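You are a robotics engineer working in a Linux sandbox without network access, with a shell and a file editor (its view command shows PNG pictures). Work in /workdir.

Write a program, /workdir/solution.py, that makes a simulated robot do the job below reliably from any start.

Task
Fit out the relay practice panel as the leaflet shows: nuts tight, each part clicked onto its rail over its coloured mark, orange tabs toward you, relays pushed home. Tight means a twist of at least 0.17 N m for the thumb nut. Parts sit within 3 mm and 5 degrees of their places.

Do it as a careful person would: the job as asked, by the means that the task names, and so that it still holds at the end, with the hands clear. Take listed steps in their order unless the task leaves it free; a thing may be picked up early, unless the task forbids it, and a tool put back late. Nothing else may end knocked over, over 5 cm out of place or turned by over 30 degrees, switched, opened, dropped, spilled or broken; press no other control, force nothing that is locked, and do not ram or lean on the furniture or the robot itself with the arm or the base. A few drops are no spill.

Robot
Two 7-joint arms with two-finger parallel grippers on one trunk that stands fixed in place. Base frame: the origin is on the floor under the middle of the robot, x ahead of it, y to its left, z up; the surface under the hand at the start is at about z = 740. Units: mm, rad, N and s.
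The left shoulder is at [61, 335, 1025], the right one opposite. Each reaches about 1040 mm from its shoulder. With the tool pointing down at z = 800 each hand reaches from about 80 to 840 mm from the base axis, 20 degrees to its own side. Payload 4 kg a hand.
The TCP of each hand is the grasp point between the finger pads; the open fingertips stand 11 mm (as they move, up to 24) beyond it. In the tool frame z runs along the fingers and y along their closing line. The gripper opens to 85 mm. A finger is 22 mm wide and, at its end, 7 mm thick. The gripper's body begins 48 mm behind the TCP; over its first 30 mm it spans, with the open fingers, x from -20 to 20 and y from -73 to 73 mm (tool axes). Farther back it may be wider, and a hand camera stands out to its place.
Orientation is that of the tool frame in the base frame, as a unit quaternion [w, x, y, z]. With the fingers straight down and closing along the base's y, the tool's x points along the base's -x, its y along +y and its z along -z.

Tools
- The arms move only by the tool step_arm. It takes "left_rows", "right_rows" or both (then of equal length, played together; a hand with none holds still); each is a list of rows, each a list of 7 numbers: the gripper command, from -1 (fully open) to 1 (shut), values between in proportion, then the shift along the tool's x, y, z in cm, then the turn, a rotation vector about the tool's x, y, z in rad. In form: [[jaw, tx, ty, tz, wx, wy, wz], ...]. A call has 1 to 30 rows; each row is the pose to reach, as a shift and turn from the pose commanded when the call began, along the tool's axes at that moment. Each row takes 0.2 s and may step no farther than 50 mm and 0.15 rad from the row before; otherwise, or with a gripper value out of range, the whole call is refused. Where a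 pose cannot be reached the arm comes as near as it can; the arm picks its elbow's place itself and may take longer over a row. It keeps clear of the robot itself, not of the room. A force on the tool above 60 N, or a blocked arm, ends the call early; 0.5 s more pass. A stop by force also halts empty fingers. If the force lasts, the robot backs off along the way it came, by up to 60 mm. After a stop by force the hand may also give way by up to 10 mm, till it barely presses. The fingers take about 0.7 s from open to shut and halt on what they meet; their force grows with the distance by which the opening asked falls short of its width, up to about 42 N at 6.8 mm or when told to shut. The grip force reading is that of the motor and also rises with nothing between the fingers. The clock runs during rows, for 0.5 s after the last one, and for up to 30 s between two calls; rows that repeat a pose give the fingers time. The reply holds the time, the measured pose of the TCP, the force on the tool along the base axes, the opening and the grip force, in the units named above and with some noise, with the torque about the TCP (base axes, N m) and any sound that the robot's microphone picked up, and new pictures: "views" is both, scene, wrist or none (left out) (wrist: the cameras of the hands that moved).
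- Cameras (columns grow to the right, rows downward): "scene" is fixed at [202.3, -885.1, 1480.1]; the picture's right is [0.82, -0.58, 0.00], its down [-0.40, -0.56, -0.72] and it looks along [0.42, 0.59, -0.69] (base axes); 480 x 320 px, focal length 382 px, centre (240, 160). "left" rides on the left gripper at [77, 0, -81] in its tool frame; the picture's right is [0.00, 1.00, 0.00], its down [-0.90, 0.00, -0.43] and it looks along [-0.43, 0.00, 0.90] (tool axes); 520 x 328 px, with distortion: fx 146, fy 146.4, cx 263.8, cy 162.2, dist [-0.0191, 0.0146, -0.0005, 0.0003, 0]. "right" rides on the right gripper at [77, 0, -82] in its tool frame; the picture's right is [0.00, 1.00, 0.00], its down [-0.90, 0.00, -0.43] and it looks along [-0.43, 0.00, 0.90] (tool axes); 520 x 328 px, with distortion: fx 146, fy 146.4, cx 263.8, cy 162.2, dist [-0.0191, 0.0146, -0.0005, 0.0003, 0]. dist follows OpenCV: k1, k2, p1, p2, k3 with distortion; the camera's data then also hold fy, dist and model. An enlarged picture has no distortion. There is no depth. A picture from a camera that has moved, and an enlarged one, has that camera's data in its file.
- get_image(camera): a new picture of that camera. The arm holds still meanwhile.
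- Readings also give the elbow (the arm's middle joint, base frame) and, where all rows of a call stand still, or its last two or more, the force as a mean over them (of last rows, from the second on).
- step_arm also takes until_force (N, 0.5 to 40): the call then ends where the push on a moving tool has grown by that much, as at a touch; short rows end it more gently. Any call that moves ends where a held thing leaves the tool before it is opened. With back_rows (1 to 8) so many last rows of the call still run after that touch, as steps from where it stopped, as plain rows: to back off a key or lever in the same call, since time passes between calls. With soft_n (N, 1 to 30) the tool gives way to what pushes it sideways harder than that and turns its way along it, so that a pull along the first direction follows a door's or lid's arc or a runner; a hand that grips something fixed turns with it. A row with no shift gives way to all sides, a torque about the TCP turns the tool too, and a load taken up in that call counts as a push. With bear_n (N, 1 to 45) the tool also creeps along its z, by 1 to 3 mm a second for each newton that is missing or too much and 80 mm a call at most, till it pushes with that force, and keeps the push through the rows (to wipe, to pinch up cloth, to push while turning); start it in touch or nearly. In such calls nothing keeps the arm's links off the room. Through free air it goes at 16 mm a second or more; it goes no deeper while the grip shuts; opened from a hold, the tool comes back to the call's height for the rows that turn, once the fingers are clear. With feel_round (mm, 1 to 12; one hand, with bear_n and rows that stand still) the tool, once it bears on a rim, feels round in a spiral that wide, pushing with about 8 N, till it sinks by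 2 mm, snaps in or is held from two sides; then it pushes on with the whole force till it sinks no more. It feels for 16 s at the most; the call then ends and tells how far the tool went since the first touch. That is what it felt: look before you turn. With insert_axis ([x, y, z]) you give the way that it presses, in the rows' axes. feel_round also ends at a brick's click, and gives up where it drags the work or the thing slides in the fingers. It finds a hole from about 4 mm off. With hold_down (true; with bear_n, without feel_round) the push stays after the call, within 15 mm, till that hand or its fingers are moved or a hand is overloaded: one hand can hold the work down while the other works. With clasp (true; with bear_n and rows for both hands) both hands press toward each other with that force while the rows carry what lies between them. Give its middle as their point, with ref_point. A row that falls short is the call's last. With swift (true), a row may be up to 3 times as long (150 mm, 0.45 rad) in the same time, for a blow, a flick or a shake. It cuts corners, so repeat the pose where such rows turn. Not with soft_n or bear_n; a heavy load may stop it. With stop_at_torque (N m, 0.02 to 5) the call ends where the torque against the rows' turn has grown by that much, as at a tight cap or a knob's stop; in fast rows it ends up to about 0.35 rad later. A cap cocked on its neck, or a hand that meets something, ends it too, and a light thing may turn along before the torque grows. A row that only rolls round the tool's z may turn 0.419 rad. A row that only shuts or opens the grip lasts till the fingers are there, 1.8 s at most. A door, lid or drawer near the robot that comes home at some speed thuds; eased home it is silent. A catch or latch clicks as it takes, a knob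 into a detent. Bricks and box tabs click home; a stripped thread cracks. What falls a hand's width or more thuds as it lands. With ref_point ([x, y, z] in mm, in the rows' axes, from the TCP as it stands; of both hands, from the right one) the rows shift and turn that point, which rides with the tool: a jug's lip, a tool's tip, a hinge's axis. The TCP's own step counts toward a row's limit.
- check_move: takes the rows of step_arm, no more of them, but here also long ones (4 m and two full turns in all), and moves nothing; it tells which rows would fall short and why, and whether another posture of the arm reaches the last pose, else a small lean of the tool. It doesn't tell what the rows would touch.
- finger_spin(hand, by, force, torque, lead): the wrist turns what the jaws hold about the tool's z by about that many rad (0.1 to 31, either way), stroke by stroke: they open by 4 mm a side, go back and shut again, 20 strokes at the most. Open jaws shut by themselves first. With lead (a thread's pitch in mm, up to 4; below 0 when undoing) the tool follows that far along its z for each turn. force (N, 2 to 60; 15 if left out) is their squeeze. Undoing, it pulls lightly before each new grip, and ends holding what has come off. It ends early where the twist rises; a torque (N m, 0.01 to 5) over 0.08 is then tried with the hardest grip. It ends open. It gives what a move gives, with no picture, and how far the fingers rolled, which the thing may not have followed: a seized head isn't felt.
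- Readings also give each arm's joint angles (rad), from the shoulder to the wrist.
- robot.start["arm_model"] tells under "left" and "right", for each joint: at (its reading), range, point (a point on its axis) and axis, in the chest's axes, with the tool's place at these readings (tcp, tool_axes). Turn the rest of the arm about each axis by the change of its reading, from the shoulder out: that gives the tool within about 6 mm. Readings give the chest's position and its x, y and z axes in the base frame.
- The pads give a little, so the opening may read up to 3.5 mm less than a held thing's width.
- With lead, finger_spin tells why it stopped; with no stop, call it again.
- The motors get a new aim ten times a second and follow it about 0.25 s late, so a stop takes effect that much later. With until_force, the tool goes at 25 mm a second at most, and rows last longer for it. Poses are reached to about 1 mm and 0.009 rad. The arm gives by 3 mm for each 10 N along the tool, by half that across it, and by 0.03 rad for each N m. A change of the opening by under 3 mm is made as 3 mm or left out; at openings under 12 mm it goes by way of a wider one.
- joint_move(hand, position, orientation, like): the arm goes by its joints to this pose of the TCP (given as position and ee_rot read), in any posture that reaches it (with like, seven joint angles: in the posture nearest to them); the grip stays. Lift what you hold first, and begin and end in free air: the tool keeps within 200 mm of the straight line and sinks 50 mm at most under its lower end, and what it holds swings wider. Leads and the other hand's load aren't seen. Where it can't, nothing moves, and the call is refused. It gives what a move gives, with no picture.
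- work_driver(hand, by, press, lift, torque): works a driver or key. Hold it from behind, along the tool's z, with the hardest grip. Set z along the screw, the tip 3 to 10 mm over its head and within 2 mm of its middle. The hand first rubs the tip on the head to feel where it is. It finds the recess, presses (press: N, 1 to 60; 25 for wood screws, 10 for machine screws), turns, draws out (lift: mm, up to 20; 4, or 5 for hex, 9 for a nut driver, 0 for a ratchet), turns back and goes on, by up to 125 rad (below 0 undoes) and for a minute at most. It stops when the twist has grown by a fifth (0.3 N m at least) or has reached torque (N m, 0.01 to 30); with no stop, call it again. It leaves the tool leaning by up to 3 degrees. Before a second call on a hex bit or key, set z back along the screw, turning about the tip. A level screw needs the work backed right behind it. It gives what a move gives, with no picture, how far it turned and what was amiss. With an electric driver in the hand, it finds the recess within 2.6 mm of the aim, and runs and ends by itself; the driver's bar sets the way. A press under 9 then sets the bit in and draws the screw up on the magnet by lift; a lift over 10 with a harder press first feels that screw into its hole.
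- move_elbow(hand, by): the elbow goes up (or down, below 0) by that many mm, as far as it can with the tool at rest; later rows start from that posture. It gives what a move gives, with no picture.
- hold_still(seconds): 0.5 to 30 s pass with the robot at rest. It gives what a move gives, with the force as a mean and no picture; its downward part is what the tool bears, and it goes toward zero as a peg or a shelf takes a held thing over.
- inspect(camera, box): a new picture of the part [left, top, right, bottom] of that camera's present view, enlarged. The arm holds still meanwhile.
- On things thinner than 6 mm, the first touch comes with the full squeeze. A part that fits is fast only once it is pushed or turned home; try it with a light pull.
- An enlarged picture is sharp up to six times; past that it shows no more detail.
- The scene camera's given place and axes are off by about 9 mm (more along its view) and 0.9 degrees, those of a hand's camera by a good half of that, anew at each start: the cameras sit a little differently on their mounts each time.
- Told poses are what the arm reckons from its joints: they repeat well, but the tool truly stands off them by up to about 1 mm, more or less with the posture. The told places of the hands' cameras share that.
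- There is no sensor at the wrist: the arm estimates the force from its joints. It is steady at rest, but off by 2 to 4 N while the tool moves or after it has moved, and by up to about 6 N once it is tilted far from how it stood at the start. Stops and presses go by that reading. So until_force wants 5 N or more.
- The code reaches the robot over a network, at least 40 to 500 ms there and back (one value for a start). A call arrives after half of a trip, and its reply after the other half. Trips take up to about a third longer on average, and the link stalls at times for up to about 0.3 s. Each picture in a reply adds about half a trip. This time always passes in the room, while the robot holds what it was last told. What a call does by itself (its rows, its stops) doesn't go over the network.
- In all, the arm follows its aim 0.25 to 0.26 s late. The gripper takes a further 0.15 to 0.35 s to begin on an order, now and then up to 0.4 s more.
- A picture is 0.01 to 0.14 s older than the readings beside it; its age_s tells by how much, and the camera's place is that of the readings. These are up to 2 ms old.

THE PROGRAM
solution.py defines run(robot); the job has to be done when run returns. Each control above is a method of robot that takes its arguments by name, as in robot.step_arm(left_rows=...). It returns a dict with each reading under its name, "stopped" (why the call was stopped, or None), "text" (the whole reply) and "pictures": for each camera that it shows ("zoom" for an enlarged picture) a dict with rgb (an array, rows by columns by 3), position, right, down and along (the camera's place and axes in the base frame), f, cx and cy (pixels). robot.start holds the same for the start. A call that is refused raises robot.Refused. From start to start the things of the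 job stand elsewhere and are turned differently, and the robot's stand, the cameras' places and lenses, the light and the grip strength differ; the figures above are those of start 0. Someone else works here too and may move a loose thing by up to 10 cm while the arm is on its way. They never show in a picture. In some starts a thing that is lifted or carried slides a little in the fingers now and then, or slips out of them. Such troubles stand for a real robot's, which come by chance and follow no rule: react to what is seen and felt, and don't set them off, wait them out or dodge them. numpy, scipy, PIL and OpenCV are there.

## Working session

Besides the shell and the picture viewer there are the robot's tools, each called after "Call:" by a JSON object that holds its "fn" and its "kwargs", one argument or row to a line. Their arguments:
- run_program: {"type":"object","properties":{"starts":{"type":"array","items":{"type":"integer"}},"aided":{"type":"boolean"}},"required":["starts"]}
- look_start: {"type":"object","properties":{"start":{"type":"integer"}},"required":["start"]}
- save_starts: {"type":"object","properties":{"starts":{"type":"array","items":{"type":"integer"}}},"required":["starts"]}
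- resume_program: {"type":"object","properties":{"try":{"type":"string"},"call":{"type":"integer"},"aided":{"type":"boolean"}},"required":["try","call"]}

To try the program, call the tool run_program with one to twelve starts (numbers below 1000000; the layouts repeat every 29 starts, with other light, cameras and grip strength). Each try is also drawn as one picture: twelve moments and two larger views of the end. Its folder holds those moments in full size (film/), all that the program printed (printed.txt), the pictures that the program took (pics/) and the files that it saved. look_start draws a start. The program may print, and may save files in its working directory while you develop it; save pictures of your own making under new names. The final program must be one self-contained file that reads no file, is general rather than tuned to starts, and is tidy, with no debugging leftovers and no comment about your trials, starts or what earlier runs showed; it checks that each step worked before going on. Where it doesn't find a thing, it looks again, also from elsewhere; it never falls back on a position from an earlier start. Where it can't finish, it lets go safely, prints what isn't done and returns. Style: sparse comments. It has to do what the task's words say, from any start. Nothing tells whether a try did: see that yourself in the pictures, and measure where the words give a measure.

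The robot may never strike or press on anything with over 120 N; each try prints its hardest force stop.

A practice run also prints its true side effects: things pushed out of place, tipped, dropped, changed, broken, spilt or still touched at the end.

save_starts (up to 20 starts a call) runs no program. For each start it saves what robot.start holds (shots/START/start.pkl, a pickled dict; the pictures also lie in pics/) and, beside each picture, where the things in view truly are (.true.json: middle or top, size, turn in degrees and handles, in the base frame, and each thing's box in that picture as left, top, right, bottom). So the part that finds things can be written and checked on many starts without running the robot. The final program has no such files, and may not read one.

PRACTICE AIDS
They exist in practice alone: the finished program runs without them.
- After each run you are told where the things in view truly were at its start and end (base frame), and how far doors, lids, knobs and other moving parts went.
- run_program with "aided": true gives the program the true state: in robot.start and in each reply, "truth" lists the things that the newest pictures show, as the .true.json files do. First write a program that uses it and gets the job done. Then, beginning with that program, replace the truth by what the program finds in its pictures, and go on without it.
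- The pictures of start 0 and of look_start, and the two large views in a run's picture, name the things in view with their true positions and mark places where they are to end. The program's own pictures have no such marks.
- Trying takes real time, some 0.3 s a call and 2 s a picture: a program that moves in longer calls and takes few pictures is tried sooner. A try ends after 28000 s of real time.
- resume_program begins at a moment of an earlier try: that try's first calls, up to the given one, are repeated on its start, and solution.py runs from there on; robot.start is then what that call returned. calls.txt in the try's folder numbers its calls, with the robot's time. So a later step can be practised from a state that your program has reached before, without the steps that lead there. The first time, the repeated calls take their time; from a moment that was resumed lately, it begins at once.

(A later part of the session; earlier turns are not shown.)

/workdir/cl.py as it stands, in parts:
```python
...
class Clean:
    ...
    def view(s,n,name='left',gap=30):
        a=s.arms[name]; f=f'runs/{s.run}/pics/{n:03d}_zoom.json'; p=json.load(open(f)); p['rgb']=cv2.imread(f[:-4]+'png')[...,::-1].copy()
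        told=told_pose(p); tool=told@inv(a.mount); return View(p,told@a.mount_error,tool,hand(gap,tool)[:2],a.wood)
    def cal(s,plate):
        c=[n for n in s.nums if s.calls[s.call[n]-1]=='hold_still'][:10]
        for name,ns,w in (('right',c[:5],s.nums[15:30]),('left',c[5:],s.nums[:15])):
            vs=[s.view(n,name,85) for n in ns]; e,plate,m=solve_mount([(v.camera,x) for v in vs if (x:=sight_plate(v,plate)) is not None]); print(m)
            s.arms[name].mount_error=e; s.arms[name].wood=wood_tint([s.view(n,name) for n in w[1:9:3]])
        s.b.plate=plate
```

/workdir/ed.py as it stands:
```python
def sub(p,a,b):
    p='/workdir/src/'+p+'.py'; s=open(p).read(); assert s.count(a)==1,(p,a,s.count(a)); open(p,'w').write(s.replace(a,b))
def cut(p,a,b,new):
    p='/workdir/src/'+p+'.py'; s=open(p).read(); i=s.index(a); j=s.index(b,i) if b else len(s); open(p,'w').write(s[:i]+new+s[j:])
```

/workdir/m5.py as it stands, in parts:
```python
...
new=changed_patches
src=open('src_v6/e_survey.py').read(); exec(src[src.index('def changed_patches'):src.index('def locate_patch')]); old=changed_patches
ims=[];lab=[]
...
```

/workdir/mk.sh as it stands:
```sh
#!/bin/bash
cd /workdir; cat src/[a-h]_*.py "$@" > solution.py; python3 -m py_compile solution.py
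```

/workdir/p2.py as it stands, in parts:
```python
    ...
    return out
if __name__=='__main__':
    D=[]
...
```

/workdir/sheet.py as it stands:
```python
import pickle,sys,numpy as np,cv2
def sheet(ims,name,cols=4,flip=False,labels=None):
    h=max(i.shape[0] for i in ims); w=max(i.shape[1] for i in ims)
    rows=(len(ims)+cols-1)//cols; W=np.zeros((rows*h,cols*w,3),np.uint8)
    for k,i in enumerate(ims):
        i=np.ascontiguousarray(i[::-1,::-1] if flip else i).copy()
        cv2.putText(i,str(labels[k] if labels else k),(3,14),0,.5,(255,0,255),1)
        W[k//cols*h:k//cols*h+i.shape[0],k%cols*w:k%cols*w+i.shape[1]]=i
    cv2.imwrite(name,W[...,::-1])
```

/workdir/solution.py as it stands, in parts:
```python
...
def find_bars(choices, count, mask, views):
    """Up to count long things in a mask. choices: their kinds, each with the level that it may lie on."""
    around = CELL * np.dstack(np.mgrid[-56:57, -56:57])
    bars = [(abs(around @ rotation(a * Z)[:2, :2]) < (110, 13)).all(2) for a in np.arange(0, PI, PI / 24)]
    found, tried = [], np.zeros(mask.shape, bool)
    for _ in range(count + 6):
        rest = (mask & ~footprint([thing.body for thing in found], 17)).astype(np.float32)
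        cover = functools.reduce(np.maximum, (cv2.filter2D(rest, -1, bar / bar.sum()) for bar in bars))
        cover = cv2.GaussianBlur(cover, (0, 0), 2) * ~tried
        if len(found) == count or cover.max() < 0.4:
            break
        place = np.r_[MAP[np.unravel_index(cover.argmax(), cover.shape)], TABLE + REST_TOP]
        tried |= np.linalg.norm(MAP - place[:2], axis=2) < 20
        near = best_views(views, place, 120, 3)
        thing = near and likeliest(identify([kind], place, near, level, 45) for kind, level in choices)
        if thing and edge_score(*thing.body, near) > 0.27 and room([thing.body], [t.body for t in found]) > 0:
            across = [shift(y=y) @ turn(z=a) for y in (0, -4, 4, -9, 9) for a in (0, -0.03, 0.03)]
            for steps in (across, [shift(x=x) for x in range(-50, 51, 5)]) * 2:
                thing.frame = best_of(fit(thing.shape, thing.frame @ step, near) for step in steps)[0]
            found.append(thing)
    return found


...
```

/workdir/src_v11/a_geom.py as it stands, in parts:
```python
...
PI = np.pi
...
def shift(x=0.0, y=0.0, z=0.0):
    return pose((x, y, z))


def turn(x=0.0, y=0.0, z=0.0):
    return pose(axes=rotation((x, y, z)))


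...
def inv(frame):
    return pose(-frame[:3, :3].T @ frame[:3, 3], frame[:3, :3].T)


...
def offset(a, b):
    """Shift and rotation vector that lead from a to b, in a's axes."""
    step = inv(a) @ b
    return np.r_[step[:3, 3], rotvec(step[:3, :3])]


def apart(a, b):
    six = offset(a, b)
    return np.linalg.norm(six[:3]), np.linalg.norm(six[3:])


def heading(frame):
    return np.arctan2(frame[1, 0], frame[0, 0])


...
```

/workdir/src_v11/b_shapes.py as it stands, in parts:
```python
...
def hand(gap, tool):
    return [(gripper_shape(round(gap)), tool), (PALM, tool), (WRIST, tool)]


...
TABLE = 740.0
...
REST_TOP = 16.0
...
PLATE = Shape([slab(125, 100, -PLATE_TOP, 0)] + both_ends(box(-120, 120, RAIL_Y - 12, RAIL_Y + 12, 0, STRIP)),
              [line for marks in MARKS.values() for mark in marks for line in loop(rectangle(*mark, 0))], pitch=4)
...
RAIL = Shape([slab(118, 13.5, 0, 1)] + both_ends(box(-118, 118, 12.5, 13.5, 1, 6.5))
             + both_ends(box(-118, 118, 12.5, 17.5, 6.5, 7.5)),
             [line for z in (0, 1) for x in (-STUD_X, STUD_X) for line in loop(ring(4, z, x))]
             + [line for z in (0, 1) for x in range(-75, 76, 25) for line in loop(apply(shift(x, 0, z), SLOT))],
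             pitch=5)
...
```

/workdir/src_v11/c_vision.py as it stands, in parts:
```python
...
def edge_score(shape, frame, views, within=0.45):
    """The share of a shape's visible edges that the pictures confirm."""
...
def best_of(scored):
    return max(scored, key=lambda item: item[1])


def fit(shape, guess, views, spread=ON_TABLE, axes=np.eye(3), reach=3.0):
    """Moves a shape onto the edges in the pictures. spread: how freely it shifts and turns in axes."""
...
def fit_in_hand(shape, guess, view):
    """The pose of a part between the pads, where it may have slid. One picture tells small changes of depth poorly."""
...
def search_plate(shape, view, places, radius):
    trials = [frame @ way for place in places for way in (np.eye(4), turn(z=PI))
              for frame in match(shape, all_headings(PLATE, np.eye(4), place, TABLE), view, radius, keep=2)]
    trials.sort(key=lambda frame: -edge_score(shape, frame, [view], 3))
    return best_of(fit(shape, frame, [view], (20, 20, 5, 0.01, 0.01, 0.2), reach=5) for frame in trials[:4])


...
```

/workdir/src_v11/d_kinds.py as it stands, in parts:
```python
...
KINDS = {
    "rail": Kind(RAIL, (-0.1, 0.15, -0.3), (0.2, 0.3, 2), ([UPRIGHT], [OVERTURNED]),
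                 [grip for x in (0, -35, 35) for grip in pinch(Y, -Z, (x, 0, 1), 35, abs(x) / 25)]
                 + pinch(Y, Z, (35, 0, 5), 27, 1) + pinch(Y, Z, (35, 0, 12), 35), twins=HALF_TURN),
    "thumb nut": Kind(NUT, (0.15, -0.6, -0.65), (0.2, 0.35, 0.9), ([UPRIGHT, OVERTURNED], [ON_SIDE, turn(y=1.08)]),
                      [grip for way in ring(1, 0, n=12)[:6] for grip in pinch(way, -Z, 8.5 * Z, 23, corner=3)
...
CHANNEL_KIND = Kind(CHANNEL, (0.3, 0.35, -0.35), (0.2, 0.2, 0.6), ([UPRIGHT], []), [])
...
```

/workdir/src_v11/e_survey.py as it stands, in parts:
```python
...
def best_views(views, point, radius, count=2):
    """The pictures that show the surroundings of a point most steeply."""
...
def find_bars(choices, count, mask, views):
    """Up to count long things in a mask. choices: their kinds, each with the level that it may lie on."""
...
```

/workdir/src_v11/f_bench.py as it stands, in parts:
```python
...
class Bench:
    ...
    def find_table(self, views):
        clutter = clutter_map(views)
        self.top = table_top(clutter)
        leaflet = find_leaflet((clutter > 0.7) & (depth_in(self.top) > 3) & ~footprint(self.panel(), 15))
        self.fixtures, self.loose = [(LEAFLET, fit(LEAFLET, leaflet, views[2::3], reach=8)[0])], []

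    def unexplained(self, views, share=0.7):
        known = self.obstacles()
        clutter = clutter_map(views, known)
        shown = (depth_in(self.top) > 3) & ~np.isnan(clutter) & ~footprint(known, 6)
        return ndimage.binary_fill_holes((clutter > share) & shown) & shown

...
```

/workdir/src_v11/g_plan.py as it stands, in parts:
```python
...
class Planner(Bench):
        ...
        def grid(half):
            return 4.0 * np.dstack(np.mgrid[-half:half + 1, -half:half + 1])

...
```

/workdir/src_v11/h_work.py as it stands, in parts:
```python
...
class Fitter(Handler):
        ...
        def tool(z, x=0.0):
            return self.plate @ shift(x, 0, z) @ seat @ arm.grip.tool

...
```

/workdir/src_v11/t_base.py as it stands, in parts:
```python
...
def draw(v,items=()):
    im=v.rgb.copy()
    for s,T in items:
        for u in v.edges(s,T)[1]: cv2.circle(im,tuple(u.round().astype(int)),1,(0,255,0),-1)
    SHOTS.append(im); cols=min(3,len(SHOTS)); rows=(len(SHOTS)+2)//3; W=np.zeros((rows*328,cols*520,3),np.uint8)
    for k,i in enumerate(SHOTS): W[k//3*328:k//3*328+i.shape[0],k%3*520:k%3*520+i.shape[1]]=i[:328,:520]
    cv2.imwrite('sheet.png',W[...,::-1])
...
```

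View /workdir/v/seq.png

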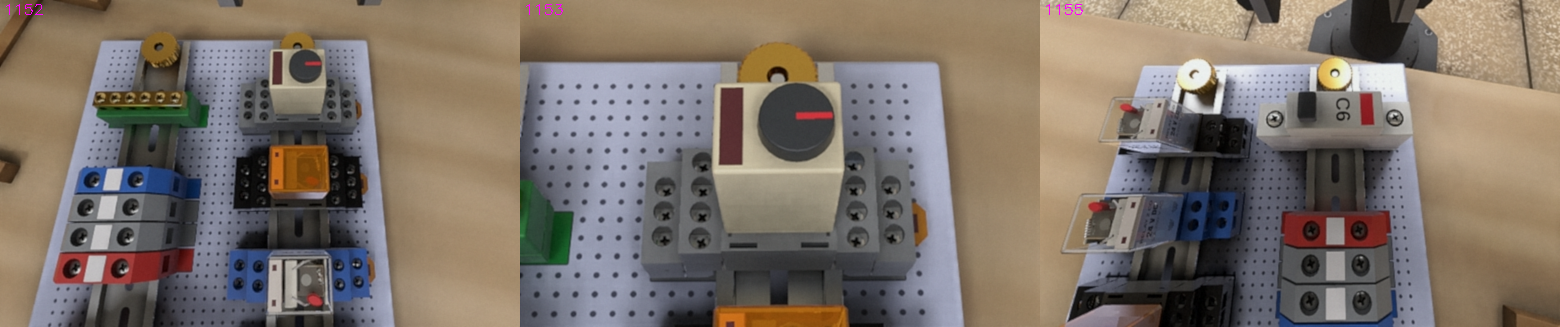

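Call:
{"fn": "resume_program", "kwargs": {
  "try": "045_start120",
  "call": 208
}}

```text
start 120: the program ran to its end; ended at 359 s after 2 calls; force stops 0; side effects: kit rail0 is still touched; picture: runs/046_start120/film.png
truly, at the start (base frame, mm): perforated plate middle [480.0, 90.0, 760.0], turned -90.0 degrees; mounting rail middle [498.0, 300.0, 760.0], turned 2.0 degrees; mounting rail middle [496.0, 370.0, 760.0], turned 2.0 degrees; thumb nut middle [368.0, 248.0, 749.0], turned 77.0 degrees; thumb nut middle [682.0, 340.0, 749.0], turned 56.0 degrees; thumb nut middle [425.0, 542.0, 749.0], turned 160.0 degrees; thumb nut middle [294.0, 492.0, 749.0], turned 41.0 degrees; wide black relay base middle [392.0, -416.0, 754.0], turned -160.0 degrees; narrow black relay base middle [414.0, -99.0, 751.0], turned 144.0 degrees; grey relay base middle [384.0, -302.0, 754.0], turned -81.0 degrees; blue relay base middle [618.0, -198.0, 751.0], turned -69.0 degrees; circuit breaker middle [562.0, 467.0, 778.0], turned -100.0 degrees; earth bar middle [447.0, 464.0, 748.0], turned 72.0 degrees; grey terminal block middle [338.0, -124.0, 746.0], turned -3.0 degrees; blue terminal block middle [330.0, -201.0, 746.0], turned 179.0 degrees; red terminal block middle [304.0, -289.0, 746.0], turned -17.0 degrees
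truly, at the end (base frame, mm): perforated plate middle [480.0, 90.0, 760.0], turned -90.0 degrees; mounting rail middle [488.0, 291.0, 932.0], turned 178.0 degrees; mounting rail middle [527.0, 90.0, 767.0], turned -90.0 degrees; thumb nut middle [368.0, 248.0, 749.0], turned 77.0 degrees; thumb nut middle [682.0, 340.0, 749.0], turned 56.0 degrees; thumb nut middle [425.0, 542.0, 749.0], turned 160.0 degrees; thumb nut middle [294.0, 492.0, 749.0], turned 41.0 degrees; wide black relay base middle [392.0, -416.0, 754.0], turned -160.0 degrees; narrow black relay base middle [414.0, -99.0, 751.0], turned 144.0 degrees; grey relay base middle [384.0, -302.0, 754.0], turned -81.0 degrees; blue relay base middle [618.0, -198.0, 751.0], turned -69.0 degrees; circuit breaker middle [562.0, 467.0, 778.0], turned -100.0 degrees; earth bar middle [447.0, 464.0, 748.0], turned 72.0 degrees; grey terminal block middle [338.0, -124.0, 746.0], turned -3.0 degrees; blue terminal block middle [330.0, -201.0, 746.0], turned 179.0 degrees; red terminal block middle [304.0, -289.0, 746.0], turned -17.0 degrees
clock: 358.7
left_position: [473.9, 306.2, 898.7]
left_ee_rot: [0.387, 0.395, 0.59, -0.588]
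left_wrist_force: [0.2, -1.4, -3.7]
left_mean force: [0.21, -1.38, -3.65]
left_torque: [-0.32, 0.19, 0.09]
left_finger_gap: 34.7
left_grip_force: 44.3
left_joint angles: [-0.581, 1.161, 0.037, 1.595, -1.009, 1.803, -0.705]
left_elbow: [379.0, 547.0, 1192.9]
right_position: [486.4, 248.0, 931.6]
right_ee_rot: [-0.584, 0.594, 0.391, 0.39]
right_wrist_force: [-1.6, 2.2, -0.9]
right_mean force: [-1.58, 2.23, -0.89]
right_torque: [0.03, -0.09, -0.52]
right_finger_gap: 0.0
right_grip_force: 35.9
right_joint angles: [-0.002, 1.447, -1.065, 1.606, -1.642, 0.494, 2.698]
right_elbow: [477.1, -338.8, 1083.1]
right joints allow a turn about the tool's z of: [5.76, -0.349]
chest position: [-0.0, 0.1, 1025.0]
chest axes: [[1.0, 0.0, 0.0], [0.0, 1.0, 0.0], [0.0, 0.0, 1.0]]
```

```bash
cd /workdir && cp solution_v11_clean.py.bak solution.py && ls -d runs/04[6-9]* && ls runs/046*/pics | tail
```

```text
runs/046_start120
243_zoom.json
243_zoom.png
244_zoom.json
244_zoom.png
```

```bash
cd /workdir && cat cl.py && grep -n "def fit_in_hand" -A32 src/c_vision.py && grep -n "^def fit(" -A48 src/c_vision.py && cat q3.py | head -30
```

```text
from off import *
import os
class Clean:
    def __init__(s,run):
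        s.run=run; k=int(run.split('start')[1]); st=pickle.load(open(f'shots/{k}/start.pkl','rb'))
        class R: start=st
        s.b=Fitter(R); s.arms={a.name:a for a in s.b.arms}
        s.calls=[l.split()[-1] for l in open(f'runs/{run}/calls.txt') if l[0].isdigit()]
        s.nums=sorted(int(os.path.basename(f).split('_')[0]) for f in glob.glob(f'runs/{run}/pics/*_zoom.png'))
        ins=[i for i,c in enumerate(s.calls) if c=='inspect']; s.call=dict(zip(s.nums,ins))
    def view(s,n,name='left',gap=30):
        a=s.arms[name]; f=f'runs/{s.run}/pics/{n:03d}_zoom.json'; p=json.load(open(f)); p['rgb']=cv2.imread(f[:-4]+'png')[...,::-1].copy()
        told=told_pose(p); tool=told@inv(a.mount); return View(p,told@a.mount_error,tool,hand(gap,tool)[:2],a.wood)
    def cal(s,plate):
        c=[n for n in s.nums if s.calls[s.call[n]-1]=='hold_still'][:10]
        for name,ns,w in (('right',c[:5],s.nums[15:30]),('left',c[5:],s.nums[:15])):
            vs=[s.view(n,name,85) for n in ns]; e,plate,m=solve_mount([(v.camera,x) for v in vs if (x:=sight_plate(v,plate)) is not None]); print(m)
            s.arms[name].mount_error=e; s.arms[name].wood=wood_tint([s.view(n,name) for n in w[1:9:3]])
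        s.b.plate=plate
194:def fit_in_hand(shape, guess, view):
195-    """The pose of a part between the pads, where it may have slid. One picture tells small changes of depth poorly."""
196-    axes, middle = view.tool[:3, :3], apply(guess, shape.middle)
197-    ray = unit(middle - view.camera[:3, 3])
198-    roll = 0.2 if shape is RAIL else 1e-4
199-
200-    def refit(frame):
201-        for reach in (1.8, 0.8):
202-            frame, score = fit(shape, frame, [view], (20, 20, 20, 1e-4, 0.2, roll), axes, reach)
203-        return frame, score
204-
205-    if shape is RAIL:
206-        guess = guess @ shift(x=max((0, -25, 25), key=lambda x: refit(guess @ shift(x=x))[1] - 0.04 * bool(x)))
207-    best, score = refit(guess)
208-    if score < 0.72:
209-        trials = [pose(middle + aside * np.cross(ray, axes[:, 1]) + depth * ray, rotation(pitch * axes[:, 1]))
210-                  @ pose(-middle) @ guess
211-                  for aside in range(-10, 11, 2) for depth in (-7, 0, 7) for pitch in (-0.16, -0.08, 0, 0.08, 0.16)]
212-        trials.sort(key=lambda frame: -edge_score(shape, frame, [view], 1.0))
213-        slid, slid_score = best_of(map(refit, trials[:5]))
214-        if slid_score > score + 0.04:
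215-            best, score = slid, slid_score
216-    kept, kept_score = fit(shape, guess, [view], (20, 20, 0.003, 1e-4, 1e-4, roll), axes, 1.5)
217-    deeper = (apply(best, shape.middle) - apply(kept, shape.middle)) @ ray
218-    unsure = shape is CLEAR_RELAY and abs(deeper) < 4 and score < kept_score + 0.2
219-    return (kept, kept_score) if unsure or score < kept_score + 0.04 else (best, score)
220-
221-
222-def edge_field(view, middle, half, cell):
223-    """Edges seen from above on a grid round middle, as vectors at twice the angle of their normal."""
224-    steps = (np.arange(4 * half + 2) - 2 * half - 0.5) * cell / 2
225-    pixels = view.project(middle + np.dstack(np.broadcast_arrays(steps[None], steps[:, None], 0)))
226-    gx, gy = gradients(sample(view.rgb, pixels))
164:def fit(shape, guess, views, spread=ON_TABLE, axes=np.eye(3), reach=3.0):
165-    """Moves a shape onto the edges in the pictures. spread: how freely it shifts and turns in axes."""
166-    pivot = pose(apply(guess, shape.middle), axes)
167-    frame, total = guess, np.zeros(6)
168-    prior = np.diag(1 / np.square(spread))
169-    for span in np.geomspace(reach, 0.4, 7):
170-        rows, misses, weights, limits = [], [], [], []
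171-        for view in views:
172-            places, pixels, normals = view.edges(shape, frame)
173-            if len(places) < 5:
174-                continue
175-            limit = max(1.5, span * view.scale(pivot[:3, 3]))
176-            miss, weight = view.nearest_edges(pixels, normals, limit)
177-            push = np.stack([((view.project(places + 0.1 * a) - pixels) * normals).sum(1) * 10 for a in axes.T], 1)
178-            rows.append(np.c_[push, np.cross(apply(inv(pivot), places), push)])
179-            misses.append(miss)
180-            weights.append(weight)
181-            limits.append(np.full(len(miss), limit))
182-        if not rows:
183-            return guess, 0.0
184-        rows, misses, weights, limits = map(np.concatenate, (rows, misses, weights, limits))
185-        step = np.zeros(6)
186-        for soft in (1.0, 0.5, 0.35, 0.35):
187-            weighted = rows.T * weights / (1 + ((misses - rows @ step) / (soft * limits)) ** 2) ** 2
188-            step = np.linalg.solve(weighted @ rows + prior, weighted @ misses - prior @ total)
189-        total += step
190-        frame = pivot @ nudge(total) @ inv(pivot) @ guess
191-    return frame, edge_score(shape, frame, views)
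192-
193-
194-def fit_in_hand(shape, guess, view):
195-    """The pose of a part between the pads, where it may have slid. One picture tells small changes of depth poorly."""
196-    axes, middle = view.tool[:3, :3], apply(guess, shape.middle)
197-    ray = unit(middle - view.camera[:3, 3])
198-    roll = 0.2 if shape is RAIL else 1e-4
199-
200-    def refit(frame):
201-        for reach in (1.8, 0.8):
202-            frame, score = fit(shape, frame, [view], (20, 20, 20, 1e-4, 0.2, roll), axes, reach)
203-        return frame, score
204-
205-    if shape is RAIL:
206-        guess = guess @ shift(x=max((0, -25, 25), key=lambda x: refit(guess @ shift(x=x))[1] - 0.04 * bool(x)))
207-    best, score = refit(guess)
208-    if score < 0.72:
209-        trials = [pose(middle + aside * np.cross(ray, axes[:, 1]) + depth * ray, rotation(pitch * axes[:, 1]))
210-                  @ pose(-middle) @ guess
211-                  for aside in range(-10, 11, 2) for depth in (-7, 0, 7) for pitch in (-0.16, -0.08, 0, 0.08, 0.16)]
212-        trials.sort(key=lambda frame: -edge_score(shape, frame, [view], 1.0))
from off import *
D=pickle.load(open('runs/relays.pkl','rb')); ims=[]
for name in ('CLEAR_RELAY','AMBER_RELAY'):
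    S=[d for d in D if d[1]==name and d[2]]
    for d in S[::len(S)//16][:16]:
        v=V(d[4]); im=ortho(v,d[3],(0,0,35.5),Y,-X,17,15,6,5); e=unit(apply(inv(d[3]),v.camera[:3,3])-(0,0,35))
        cv2.putText(im,'%.1f %.1f'%tuple(e[:2]),(2,12),0,.45,(0,255,255)); ims.append(im)
grid(ims,'v/a.png',8)
```

Call:
{"fn": "save_starts", "kwargs": {
  "starts": [120]
}}

```text
shots/120: start.pkl, pics/000_scene.true.json, pics/000_right.true.json, pics/000_left.true.json
```

```bash
cd /workdir && export OMP_NUM_THREADS=1 && cat > r1.py <<'EOF'
from cl import *
c=Clean('045_start120'); c.cal(shift(480,90,760)@turn(z=-PI/2)); ims=[]
v=c.view(221,'left',50)
f0=best_of(fit(RAIL,shift(x,y,760-7.5)@turn(z=np.radians(2)),[c.view(219,'left',50),v]) for x,y in ((498,300),(496,370)))
print('lying',f0[1],offset(v.tool,f0[0]))
f0=f0[0]
if (inv(v.tool)@f0)[0,0]>0: f0=f0@turn(z=PI)
gs=[g for g in KINDS['rail'].grips]
g=min(gs,key=lambda g:np.dot(apart(shift(z=40)@f0@g.tool,v.tool),(1,50))); print(g.tool,g.width)
held=g.tool
for n in (228,230,234,236,250,252,265,282):
    v=c.view(n,'left',35); guess=v.tool@inv(held); nominal=v.tool@inv(g.tool)
    f,s=fit_in_hand(RAIL,guess,v); held=inv(f)@v.tool
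    f2,s2=fit_in_hand(RAIL,nominal,v)
    print(n,round(s,2),offset(nominal,f),'| fresh',round(s2,2),offset(nominal,f2),round(edge_score(RAIL,nominal,[v]),2))
    ims.append(draw(v,[(RAIL,f)]))
grid(ims[:6])
EOF
python3 r1.py
```

```text
0.5702764538758317
0.44948637786756795
lying 0.5054578098103771 [-38.    -2.38  62.3    3.14  -0.    -0.  ]
[[ -1.     0.     0.   -35.  ]
 [  0.     1.     0.     0.  ]
 [  0.     0.    -1.    24.28]
 [  0.     0.     0.     1.  ]] 35
228 0.58 [ 1.13 -0.3   5.8   0.   -0.   -0.  ] | fresh 0.58 [ 1.13 -0.3   5.8   0.   -0.   -0.  ] 0.28
230 0.48 [ 1.57 -0.15  5.8   0.   -0.   -0.  ] | fresh 0.47 [ 0.69 -0.14  6.36  0.   -0.   -0.  ] 0.2
234 0.49 [ 1.41 -0.22  5.8   0.   -0.   -0.  ] | fresh 0.49 [ 1.45 -0.18  5.52  0.   -0.   -0.  ] 0.2
236 0.46 [ 1.44 -0.2   5.8   0.   -0.   -0.  ] | fresh 0.46 [ 1.46 -0.26  5.69 -0.   -0.   -0.  ] 0.21
250 0.5 [ 1.1 -0.2  5.8  0.  -0.  -0. ] | fresh 0.49 [ 1.09 -0.2   5.95  0.   -0.   -0.  ] 0.2
252 0.46 [ 1.3  -0.21  5.8   0.   -0.   -0.  ] | fresh 0.47 [ 1.17 -0.23  5.98  0.   -0.   -0.  ] 0.2
265 0.46 [ 1.37 -0.18  5.8   0.   -0.   -0.  ] | fresh 0.46 [ 1.4  -0.2   5.61  0.   -0.   -0.  ] 0.19
282 0.45 [ 1.24 -0.51  5.8   0.   -0.   -0.  ] | fresh 0.46 [ 1.2  -0.47  6.12 -0.   -0.   -0.  ] 0.2
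```

```bash
cd /workdir && export OMP_NUM_THREADS=1 && cat > r2.py <<'EOF'
from cl import *
c=Clean('045_start120'); c.cal(shift(480,90,760)@turn(z=-PI/2)); ims=[]
g=np.array([[-1,0,0,-35],[0,1,0,0],[0,0,-1,24.28],[0,0,0,1.]]); held=inv(shift(1.3,-.2,5.8))@g
for a,b in ((236,237),(252,253),(268,269),(284,285)):
    v,w=c.view(a,'left',35),c.view(b,'right',41)
    v.blockers=list(v.blockers)+hand(41,w.tool); w.blockers=list(w.blockers)+hand(35,v.tool)
    f=v.tool@inv(held); f2,s=fit(RAIL,f,[v,w],(20,20,20,1e-4,1e-4,1e-4))
    print(offset(f,f2),s,edge_score(RAIL,f,[v]),edge_score(RAIL,f,[w]),'helper in rail frame',(inv(f)@w.tool)[:3,3],v.tool[:3,3],w.tool[:3,3])
    ims+=[draw(v,[(RAIL,f2)]),draw(w,[(RAIL,f2)])]
for n in (243,244): ims.append(cv2.imread(f'runs/046_start120/pics/{n}_zoom.png')[...,::-1].copy())
grid(ims[:4]+ims[-2:])
EOF
python3 r2.py
```

```text
0.5702764538758317
0.44948637786756795
[ 0.32 -0.05  0.01  0.   -0.   -0.  ] 0.5025290409065382 0.44112179978261357 0.543072334573005 helper in rail frame [  -0.04   -1.16 -103.59] [473.97 306.22 898.81] [485.92 183.73 931.55]
[-1.39 -0.51  0.97 -0.    0.   -0.  ] 0.5572604494932083 0.47132443022258497 0.3995033094833218 helper in rail frame [   0.96   -1.63 -102.69] [485.81 305.94 964.96] [486.26 184.28 929.27]
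[-0.07 -0.44  0.4  -0.    0.   -0.  ] 0.49886999366767654 0.4412704016888139 0.44732277830664785 helper in rail frame [ -18.71   -0.48 -104.06] [475.26 300.96 968.39] [484.28 181.3  937.97]
[ 0.09  0.37  0.8  -0.    0.   -0.  ] 0.5099970327763402 0.3972617110692977 0.5291066504167639 helper in rail frame [  20.32    0.32 -102.28] [489.5  309.66 900.98] [484.77 182.25 940.13]
```

View /workdir/v/a.png

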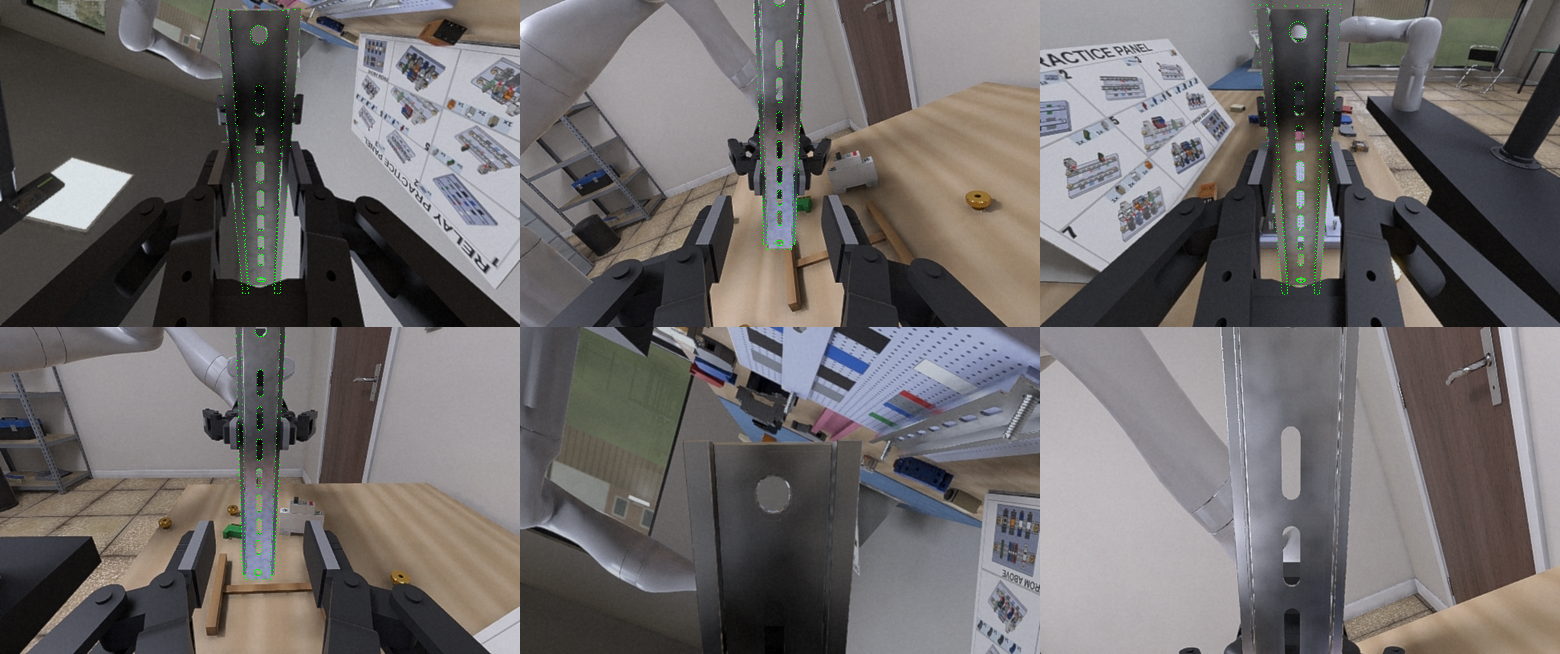

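```bash
cd /workdir && export OMP_NUM_THREADS=1 && cat > r3.py <<'EOF'
from cl import *
c=Clean('045_start120'); c.cal(shift(480,90,760)@turn(z=-PI/2)); b=c.b; ims=[]
views=[c.view(n,'left',85) for n in c.nums[:15]]+[c.view(n,'right',85) for n in c.nums[15:30]]
b.find_table(views)
bars = find_bars([(CHANNEL_KIND, TABLE), (KINDS["rail"], TABLE + REST_TOP)], 3, b.unexplained(views), views)
for t in bars: print(t.middle, np.degrees(heading(t.frame)), t.frame[2,2])
v1,v2=c.view(219,'left',55),c.view(221,'left',55); print(v1.tool[:3,3],v2.tool[:3,3],v2.tool[:3,0])
for t in bars: print(offset(v2.tool,t.frame))
for gx in (0,-35,35):
  for sgn in (0,1):
    g=turn(z=sgn*PI)@np.array([[-1,0,0,gx],[0,1,0,0],[0,0,-1,24.28],[0,0,0,1.]]); held=g
    for n in (228,230,234):
        v=c.view(n,'left',35); f,s=fit_in_hand(RAIL,v.tool@inv(held),v); held=inv(f)@v.tool
        print(gx,sgn,n,round(s,2),held[:3,3],held[2,0])
EOF
python3 r3.py
```

```text
0.5702764538758317
0.44948637786756795
[ 487.16 -189.07  745.5 ] 89.99678665810207 0.9999999999984152
[495.6  369.55 759.75] 1.9568154338823427 0.9999999999864121
[498.97 297.32 759.75] 1.8856145236344588 -0.9999999999964773
[534.99 298.58 869.96] [535.07 298.64 814.78] [ 1.    0.03 -0.  ]
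[-62.67 486.22  73.56   2.25  -2.19   0.  ]
[-37.27 -71.93  58.99   3.14  -0.01  -0.  ]
[-36.09   0.35  51.3   -0.     0.    -0.  ]
0 0 228 0.37 [ 1.33 -0.27 20.71] -0.03140291966503901
0 0 230 0.44 [-10.75   0.07  18.13] 0.007543662838935392
0 0 234 0.46 [-10.83   0.14  18.13] 0.007543973643566621
0 1 228 0.37 [-1.33  0.27 20.71] -0.03140291966499177
0 1 230 0.44 [10.75 -0.07 18.13] 0.007543662838977148
0 1 234 0.46 [10.83 -0.14 18.13] 0.007543973643608368
-35 0 228 0.58 [-36.06   0.18  18.63] 0.0041579616538168435
-35 0 230 0.48 [-36.5    0.09  18.63] 0.004158523961239348
-35 0 234 0.49 [-36.33   0.14  18.63] 0.00415875394039868
-35 1 228 0.58 [36.06 -0.18 18.63] 0.004157961654328195
-35 1 230 0.48 [36.5  -0.09 18.63] 0.004158523961750691
-35 1 234 0.49 [36.33 -0.14 18.63] 0.004158753940910023
35 0 228 0.45 [64.31  0.19 18.18] 0.020718204720303533
35 0 230 0.4 [64.22  0.08 18.18] 0.020718205124555775
35 0 234 0.44 [64.21  0.32 18.18] 0.020717992878381726
35 1 228 0.45 [-64.31  -0.19  18.18] 0.020718204719909164
35 1 230 0.4 [-64.22  -0.08  18.18] 0.020718205124161393
35 1 234 0.44 [-64.21  -0.32  18.18] 0.020717992877987347
```

```bash
cd /workdir && export OMP_NUM_THREADS=1 && nproc && sed -i "s|st=pickle.load(open(f'shots/{k}/start.pkl','rb'))|st=pickle.load(open(f'shots/{k if os.path.exists(f\"shots/{k}\") else 120}/start.pkl','rb'))|" cl.py && cat > r4.py <<'EOF'
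from cl import *
import multiprocessing as mp
FLIP=shift(z=7.5)@turn(x=PI)
def one(run):
  try:
    import io,contextlib
    c=Clean(run); b=c.b
    plate,_=search_plate(PLATE,c.view(c.nums[30],'right',85),[(560,0)],260)
    with contextlib.redirect_stdout(io.StringIO()): c.cal(plate)
    views=[c.view(n,'left',85) for n in c.nums[:15]]+[c.view(n,'right',85) for n in c.nums[15:30]]
    b.find_table(views)
    bars = find_bars([(CHANNEL_KIND, TABLE), (KINDS["rail"], TABLE + REST_TOP)], 3, b.unexplained(views), views)
    out=run+' '
    for t in bars:
        if t.shape is RAIL:
            near=best_views(views,t.middle,120,3)
            out+='| %+d %.2f %.2f '%(round(t.frame[2,2]),fit(RAIL,t.frame,near)[1],best_of(fit(RAIL,t.frame@FLIP@shift(x,y),near) for x in (-4,0,4) for y in (-3,0,3))[1])
    return out
  except Exception as e: return run+' '+repr(e)[:60]
if __name__=='__main__':
    runs=[os.path.basename(d) for p in sys.argv[1:] for d in sorted(glob.glob(f'runs/{p}_start*'))]
    with mp.Pool(min(8,os.cpu_count())) as p:
        for o in p.imap(one,runs): print(o.replace('_start',':'),flush=True)
EOF
timeout 560 python3 r4.py 045 043 041 036 035
```

```text
1
045:104 | +1 0.74 0.33 | +1 0.74 0.35 
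045:105 | +1 0.67 0.28 | +1 0.66 0.38 
045:116 | +1 0.70 0.31 | +1 0.72 0.31 
045:117 | +1 0.73 0.30 | +1 0.70 0.30 
045:118 | +1 0.64 0.32 | +1 0.61 0.26 
045:120 | +1 0.69 0.30 | -1 0.37 0.68 
045:121 | +1 0.68 0.30 | +1 0.62 0.29 
045:122 | +1 0.72 0.32 | +1 0.72 0.29 
045:123 | +1 0.78 0.38 | +1 0.73 0.29 
045:156 | +1 0.66 0.29 | +1 0.64 0.32 
043:106 | +1 0.67 0.29 | +1 0.71 0.33 
043:108 | +1 0.72 0.31 | +1 0.69 0.30 
043:109 | +1 0.76 0.33 | +1 0.73 0.37 
043:110 | +1 0.66 0.37 | +1 0.69 0.38 
043:111 | +1 0.76 0.35 | +1 0.74 0.34 
043:112 | +1 0.69 0.28 | +1 0.62 0.26 
043:113 | +1 0.63 0.29 | +1 0.61 0.33 
043:114 | +1 0.77 0.32 | +1 0.71 0.29 
043:115 | +1 0.72 0.31 | +1 0.68 0.30 
043:127 | +1 0.70 0.29 | +1 0.67 0.31 
041:100 | +1 0.66 0.28 | +1 0.65 0.33 
041:101 | +1 0.72 0.33 | +1 0.74 0.33 
041:102 | +1 0.60 0.26 | +1 0.64 0.38 
041:103 | +1 0.62 0.27 | +1 0.66 0.40 
041:119 | +1 0.69 0.28 | +1 0.70 0.38 
041:165 | +1 0.59 0.26 | +1 0.54 0.26 
041:75 | +1 0.72 0.31 | +1 0.66 0.36 
041:76 | +1 0.72 0.30 | +1 0.70 0.40 
041:97 | +1 0.68 0.29 | +1 0.68 0.28 
041:98 | +1 0.58 0.29 | +1 0.54 0.32 
041:99 | +1 0.79 0.48 | +1 0.81 0.32 
036:124 | +1 0.70 0.30 | +1 0.64 0.34 
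036:125 | +1 0.63 0.33 | +1 0.69 0.40 
036:136 | +1 0.62 0.27 | +1 0.65 0.29 
036:87 | +1 0.79 0.36 | +1 0.77 0.34 
036:88 | +1 0.74 0.33 | +1 0.68 0.28 
036:90 | +1 0.63 0.28 | +1 0.65 0.33 
036:91 | +1 0.71 0.35 | +1 0.71 0.32 
036:92 | +1 0.63 0.28 | +1 0.67 0.29 
036:93 | +1 0.75 0.30 | +1 0.74 0.30 
036:94 | +1 0.63 0.38 | +1 0.62 0.27 
035:77 | +1 0.63 0.27 | +1 0.68 0.30 
035:79 | +1 0.68 0.27 | +1 0.64 0.31 
035:80 | +1 0.65 0.32 | +1 0.71 0.32 
035:81 | +1 0.80 0.33 | +1 0.76 0.34 
035:82 | +1 0.74 0.37 | +1 0.80 0.35 
035:83 | +1 0.67 0.32 | +1 0.70 0.37 
035:84 | +1 0.69 0.31 | +1 0.68 0.43 
035:85 | +1 0.73 0.33 | +1 0.66 0.32 
035:86 | +1 0.78 0.36 | +1 0.74 0.28 
035:89 | +1 0.60 0.33 | +1 0.63 0.31 
```

```bash
cd /workdir && export OMP_NUM_THREADS=1 && cat > /tmp/e2.py <<'EOF'
import sys; sys.path.insert(0,'/workdir')
from ed import *
sub('e_survey','''            for steps in (across, [shift(x=x) for x in range(-50, 51, 5)]) * 2:
''','''            over = [np.eye(4)] + [shift(0, y, 7.5) @ turn(x=PI) for y in (-3, 0, 3) if thing.shape is RAIL]
            for steps in (across, [shift(x=x) for x in range(-50, 51, 5)], over) * 2:
''')
EOF
python3 /tmp/e2.py && ./mk.sh && awk 'length>120' solution.py | wc -l && head -5 off.py && timeout 400 python3 r4.py 045 041 && python3 dry.py runs/028_start43 | tail -2
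```

```text
0
import pickle,time,glob,sys
exec(''.join(open(f).read() for f in sorted(glob.glob('/workdir/src/[a-h]_*.py'))))
from sheet import sheet
np.set_printoptions(precision=2,suppress=True,linewidth=200)
def load(d): return View(d['picture'],d['camera'],d['tool'],hand(d.get('gap',85),d['tool'])[:2])
045:104 | +1 0.74 0.33 | +1 0.74 0.35 
045:105 | +1 0.67 0.28 | +1 0.66 0.38 
045:116 | +1 0.70 0.31 | +1 0.72 0.31 
045:117 | +1 0.73 0.30 | +1 0.70 0.30 
045:118 | +1 0.64 0.32 | +1 0.61 0.26 
045:120 | +1 0.69 0.30 | +1 0.68 0.37 
045:121 | +1 0.68 0.30 | +1 0.62 0.29 
045:122 | +1 0.72 0.32 | +1 0.72 0.29 
045:123 | +1 0.78 0.38 | +1 0.73 0.29 
045:156 | +1 0.66 0.29 | +1 0.64 0.32 
041:100 | +1 0.66 0.28 | +1 0.65 0.33 
041:101 | +1 0.72 0.33 | +1 0.74 0.33 
041:102 | +1 0.60 0.26 | +1 0.64 0.38 
041:103 | +1 0.62 0.27 | +1 0.66 0.40 
041:119 | +1 0.69 0.28 | +1 0.70 0.38 
041:165 | +1 0.59 0.26 | +1 0.54 0.25 
041:75 | +1 0.72 0.31 | +1 0.67 0.35 
041:76 | +1 0.72 0.30 | +1 0.70 0.40 
041:97 | +1 0.68 0.29 | +1 0.68 0.28 
041:98 | +1 0.58 0.29 | +1 0.54 0.32 
041:99 | +1 0.79 0.48 | +1 0.81 0.32 
start43 42s 3445 rows ra:l1 thnu:l2 cibr:l0 eaba:l6 rebl:r3 grbl:r4 blbl:r4 nablba:r3 blba:l3 wiblba:r0 grba:r4 clre:r3 amre:r3 ti:r3 [slide 8/8 room 23]
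```

```bash
cd /workdir && cp -r src src_v12 && cp solution.py solution_v12_clean.py.bak
```

```text
(no output)
```

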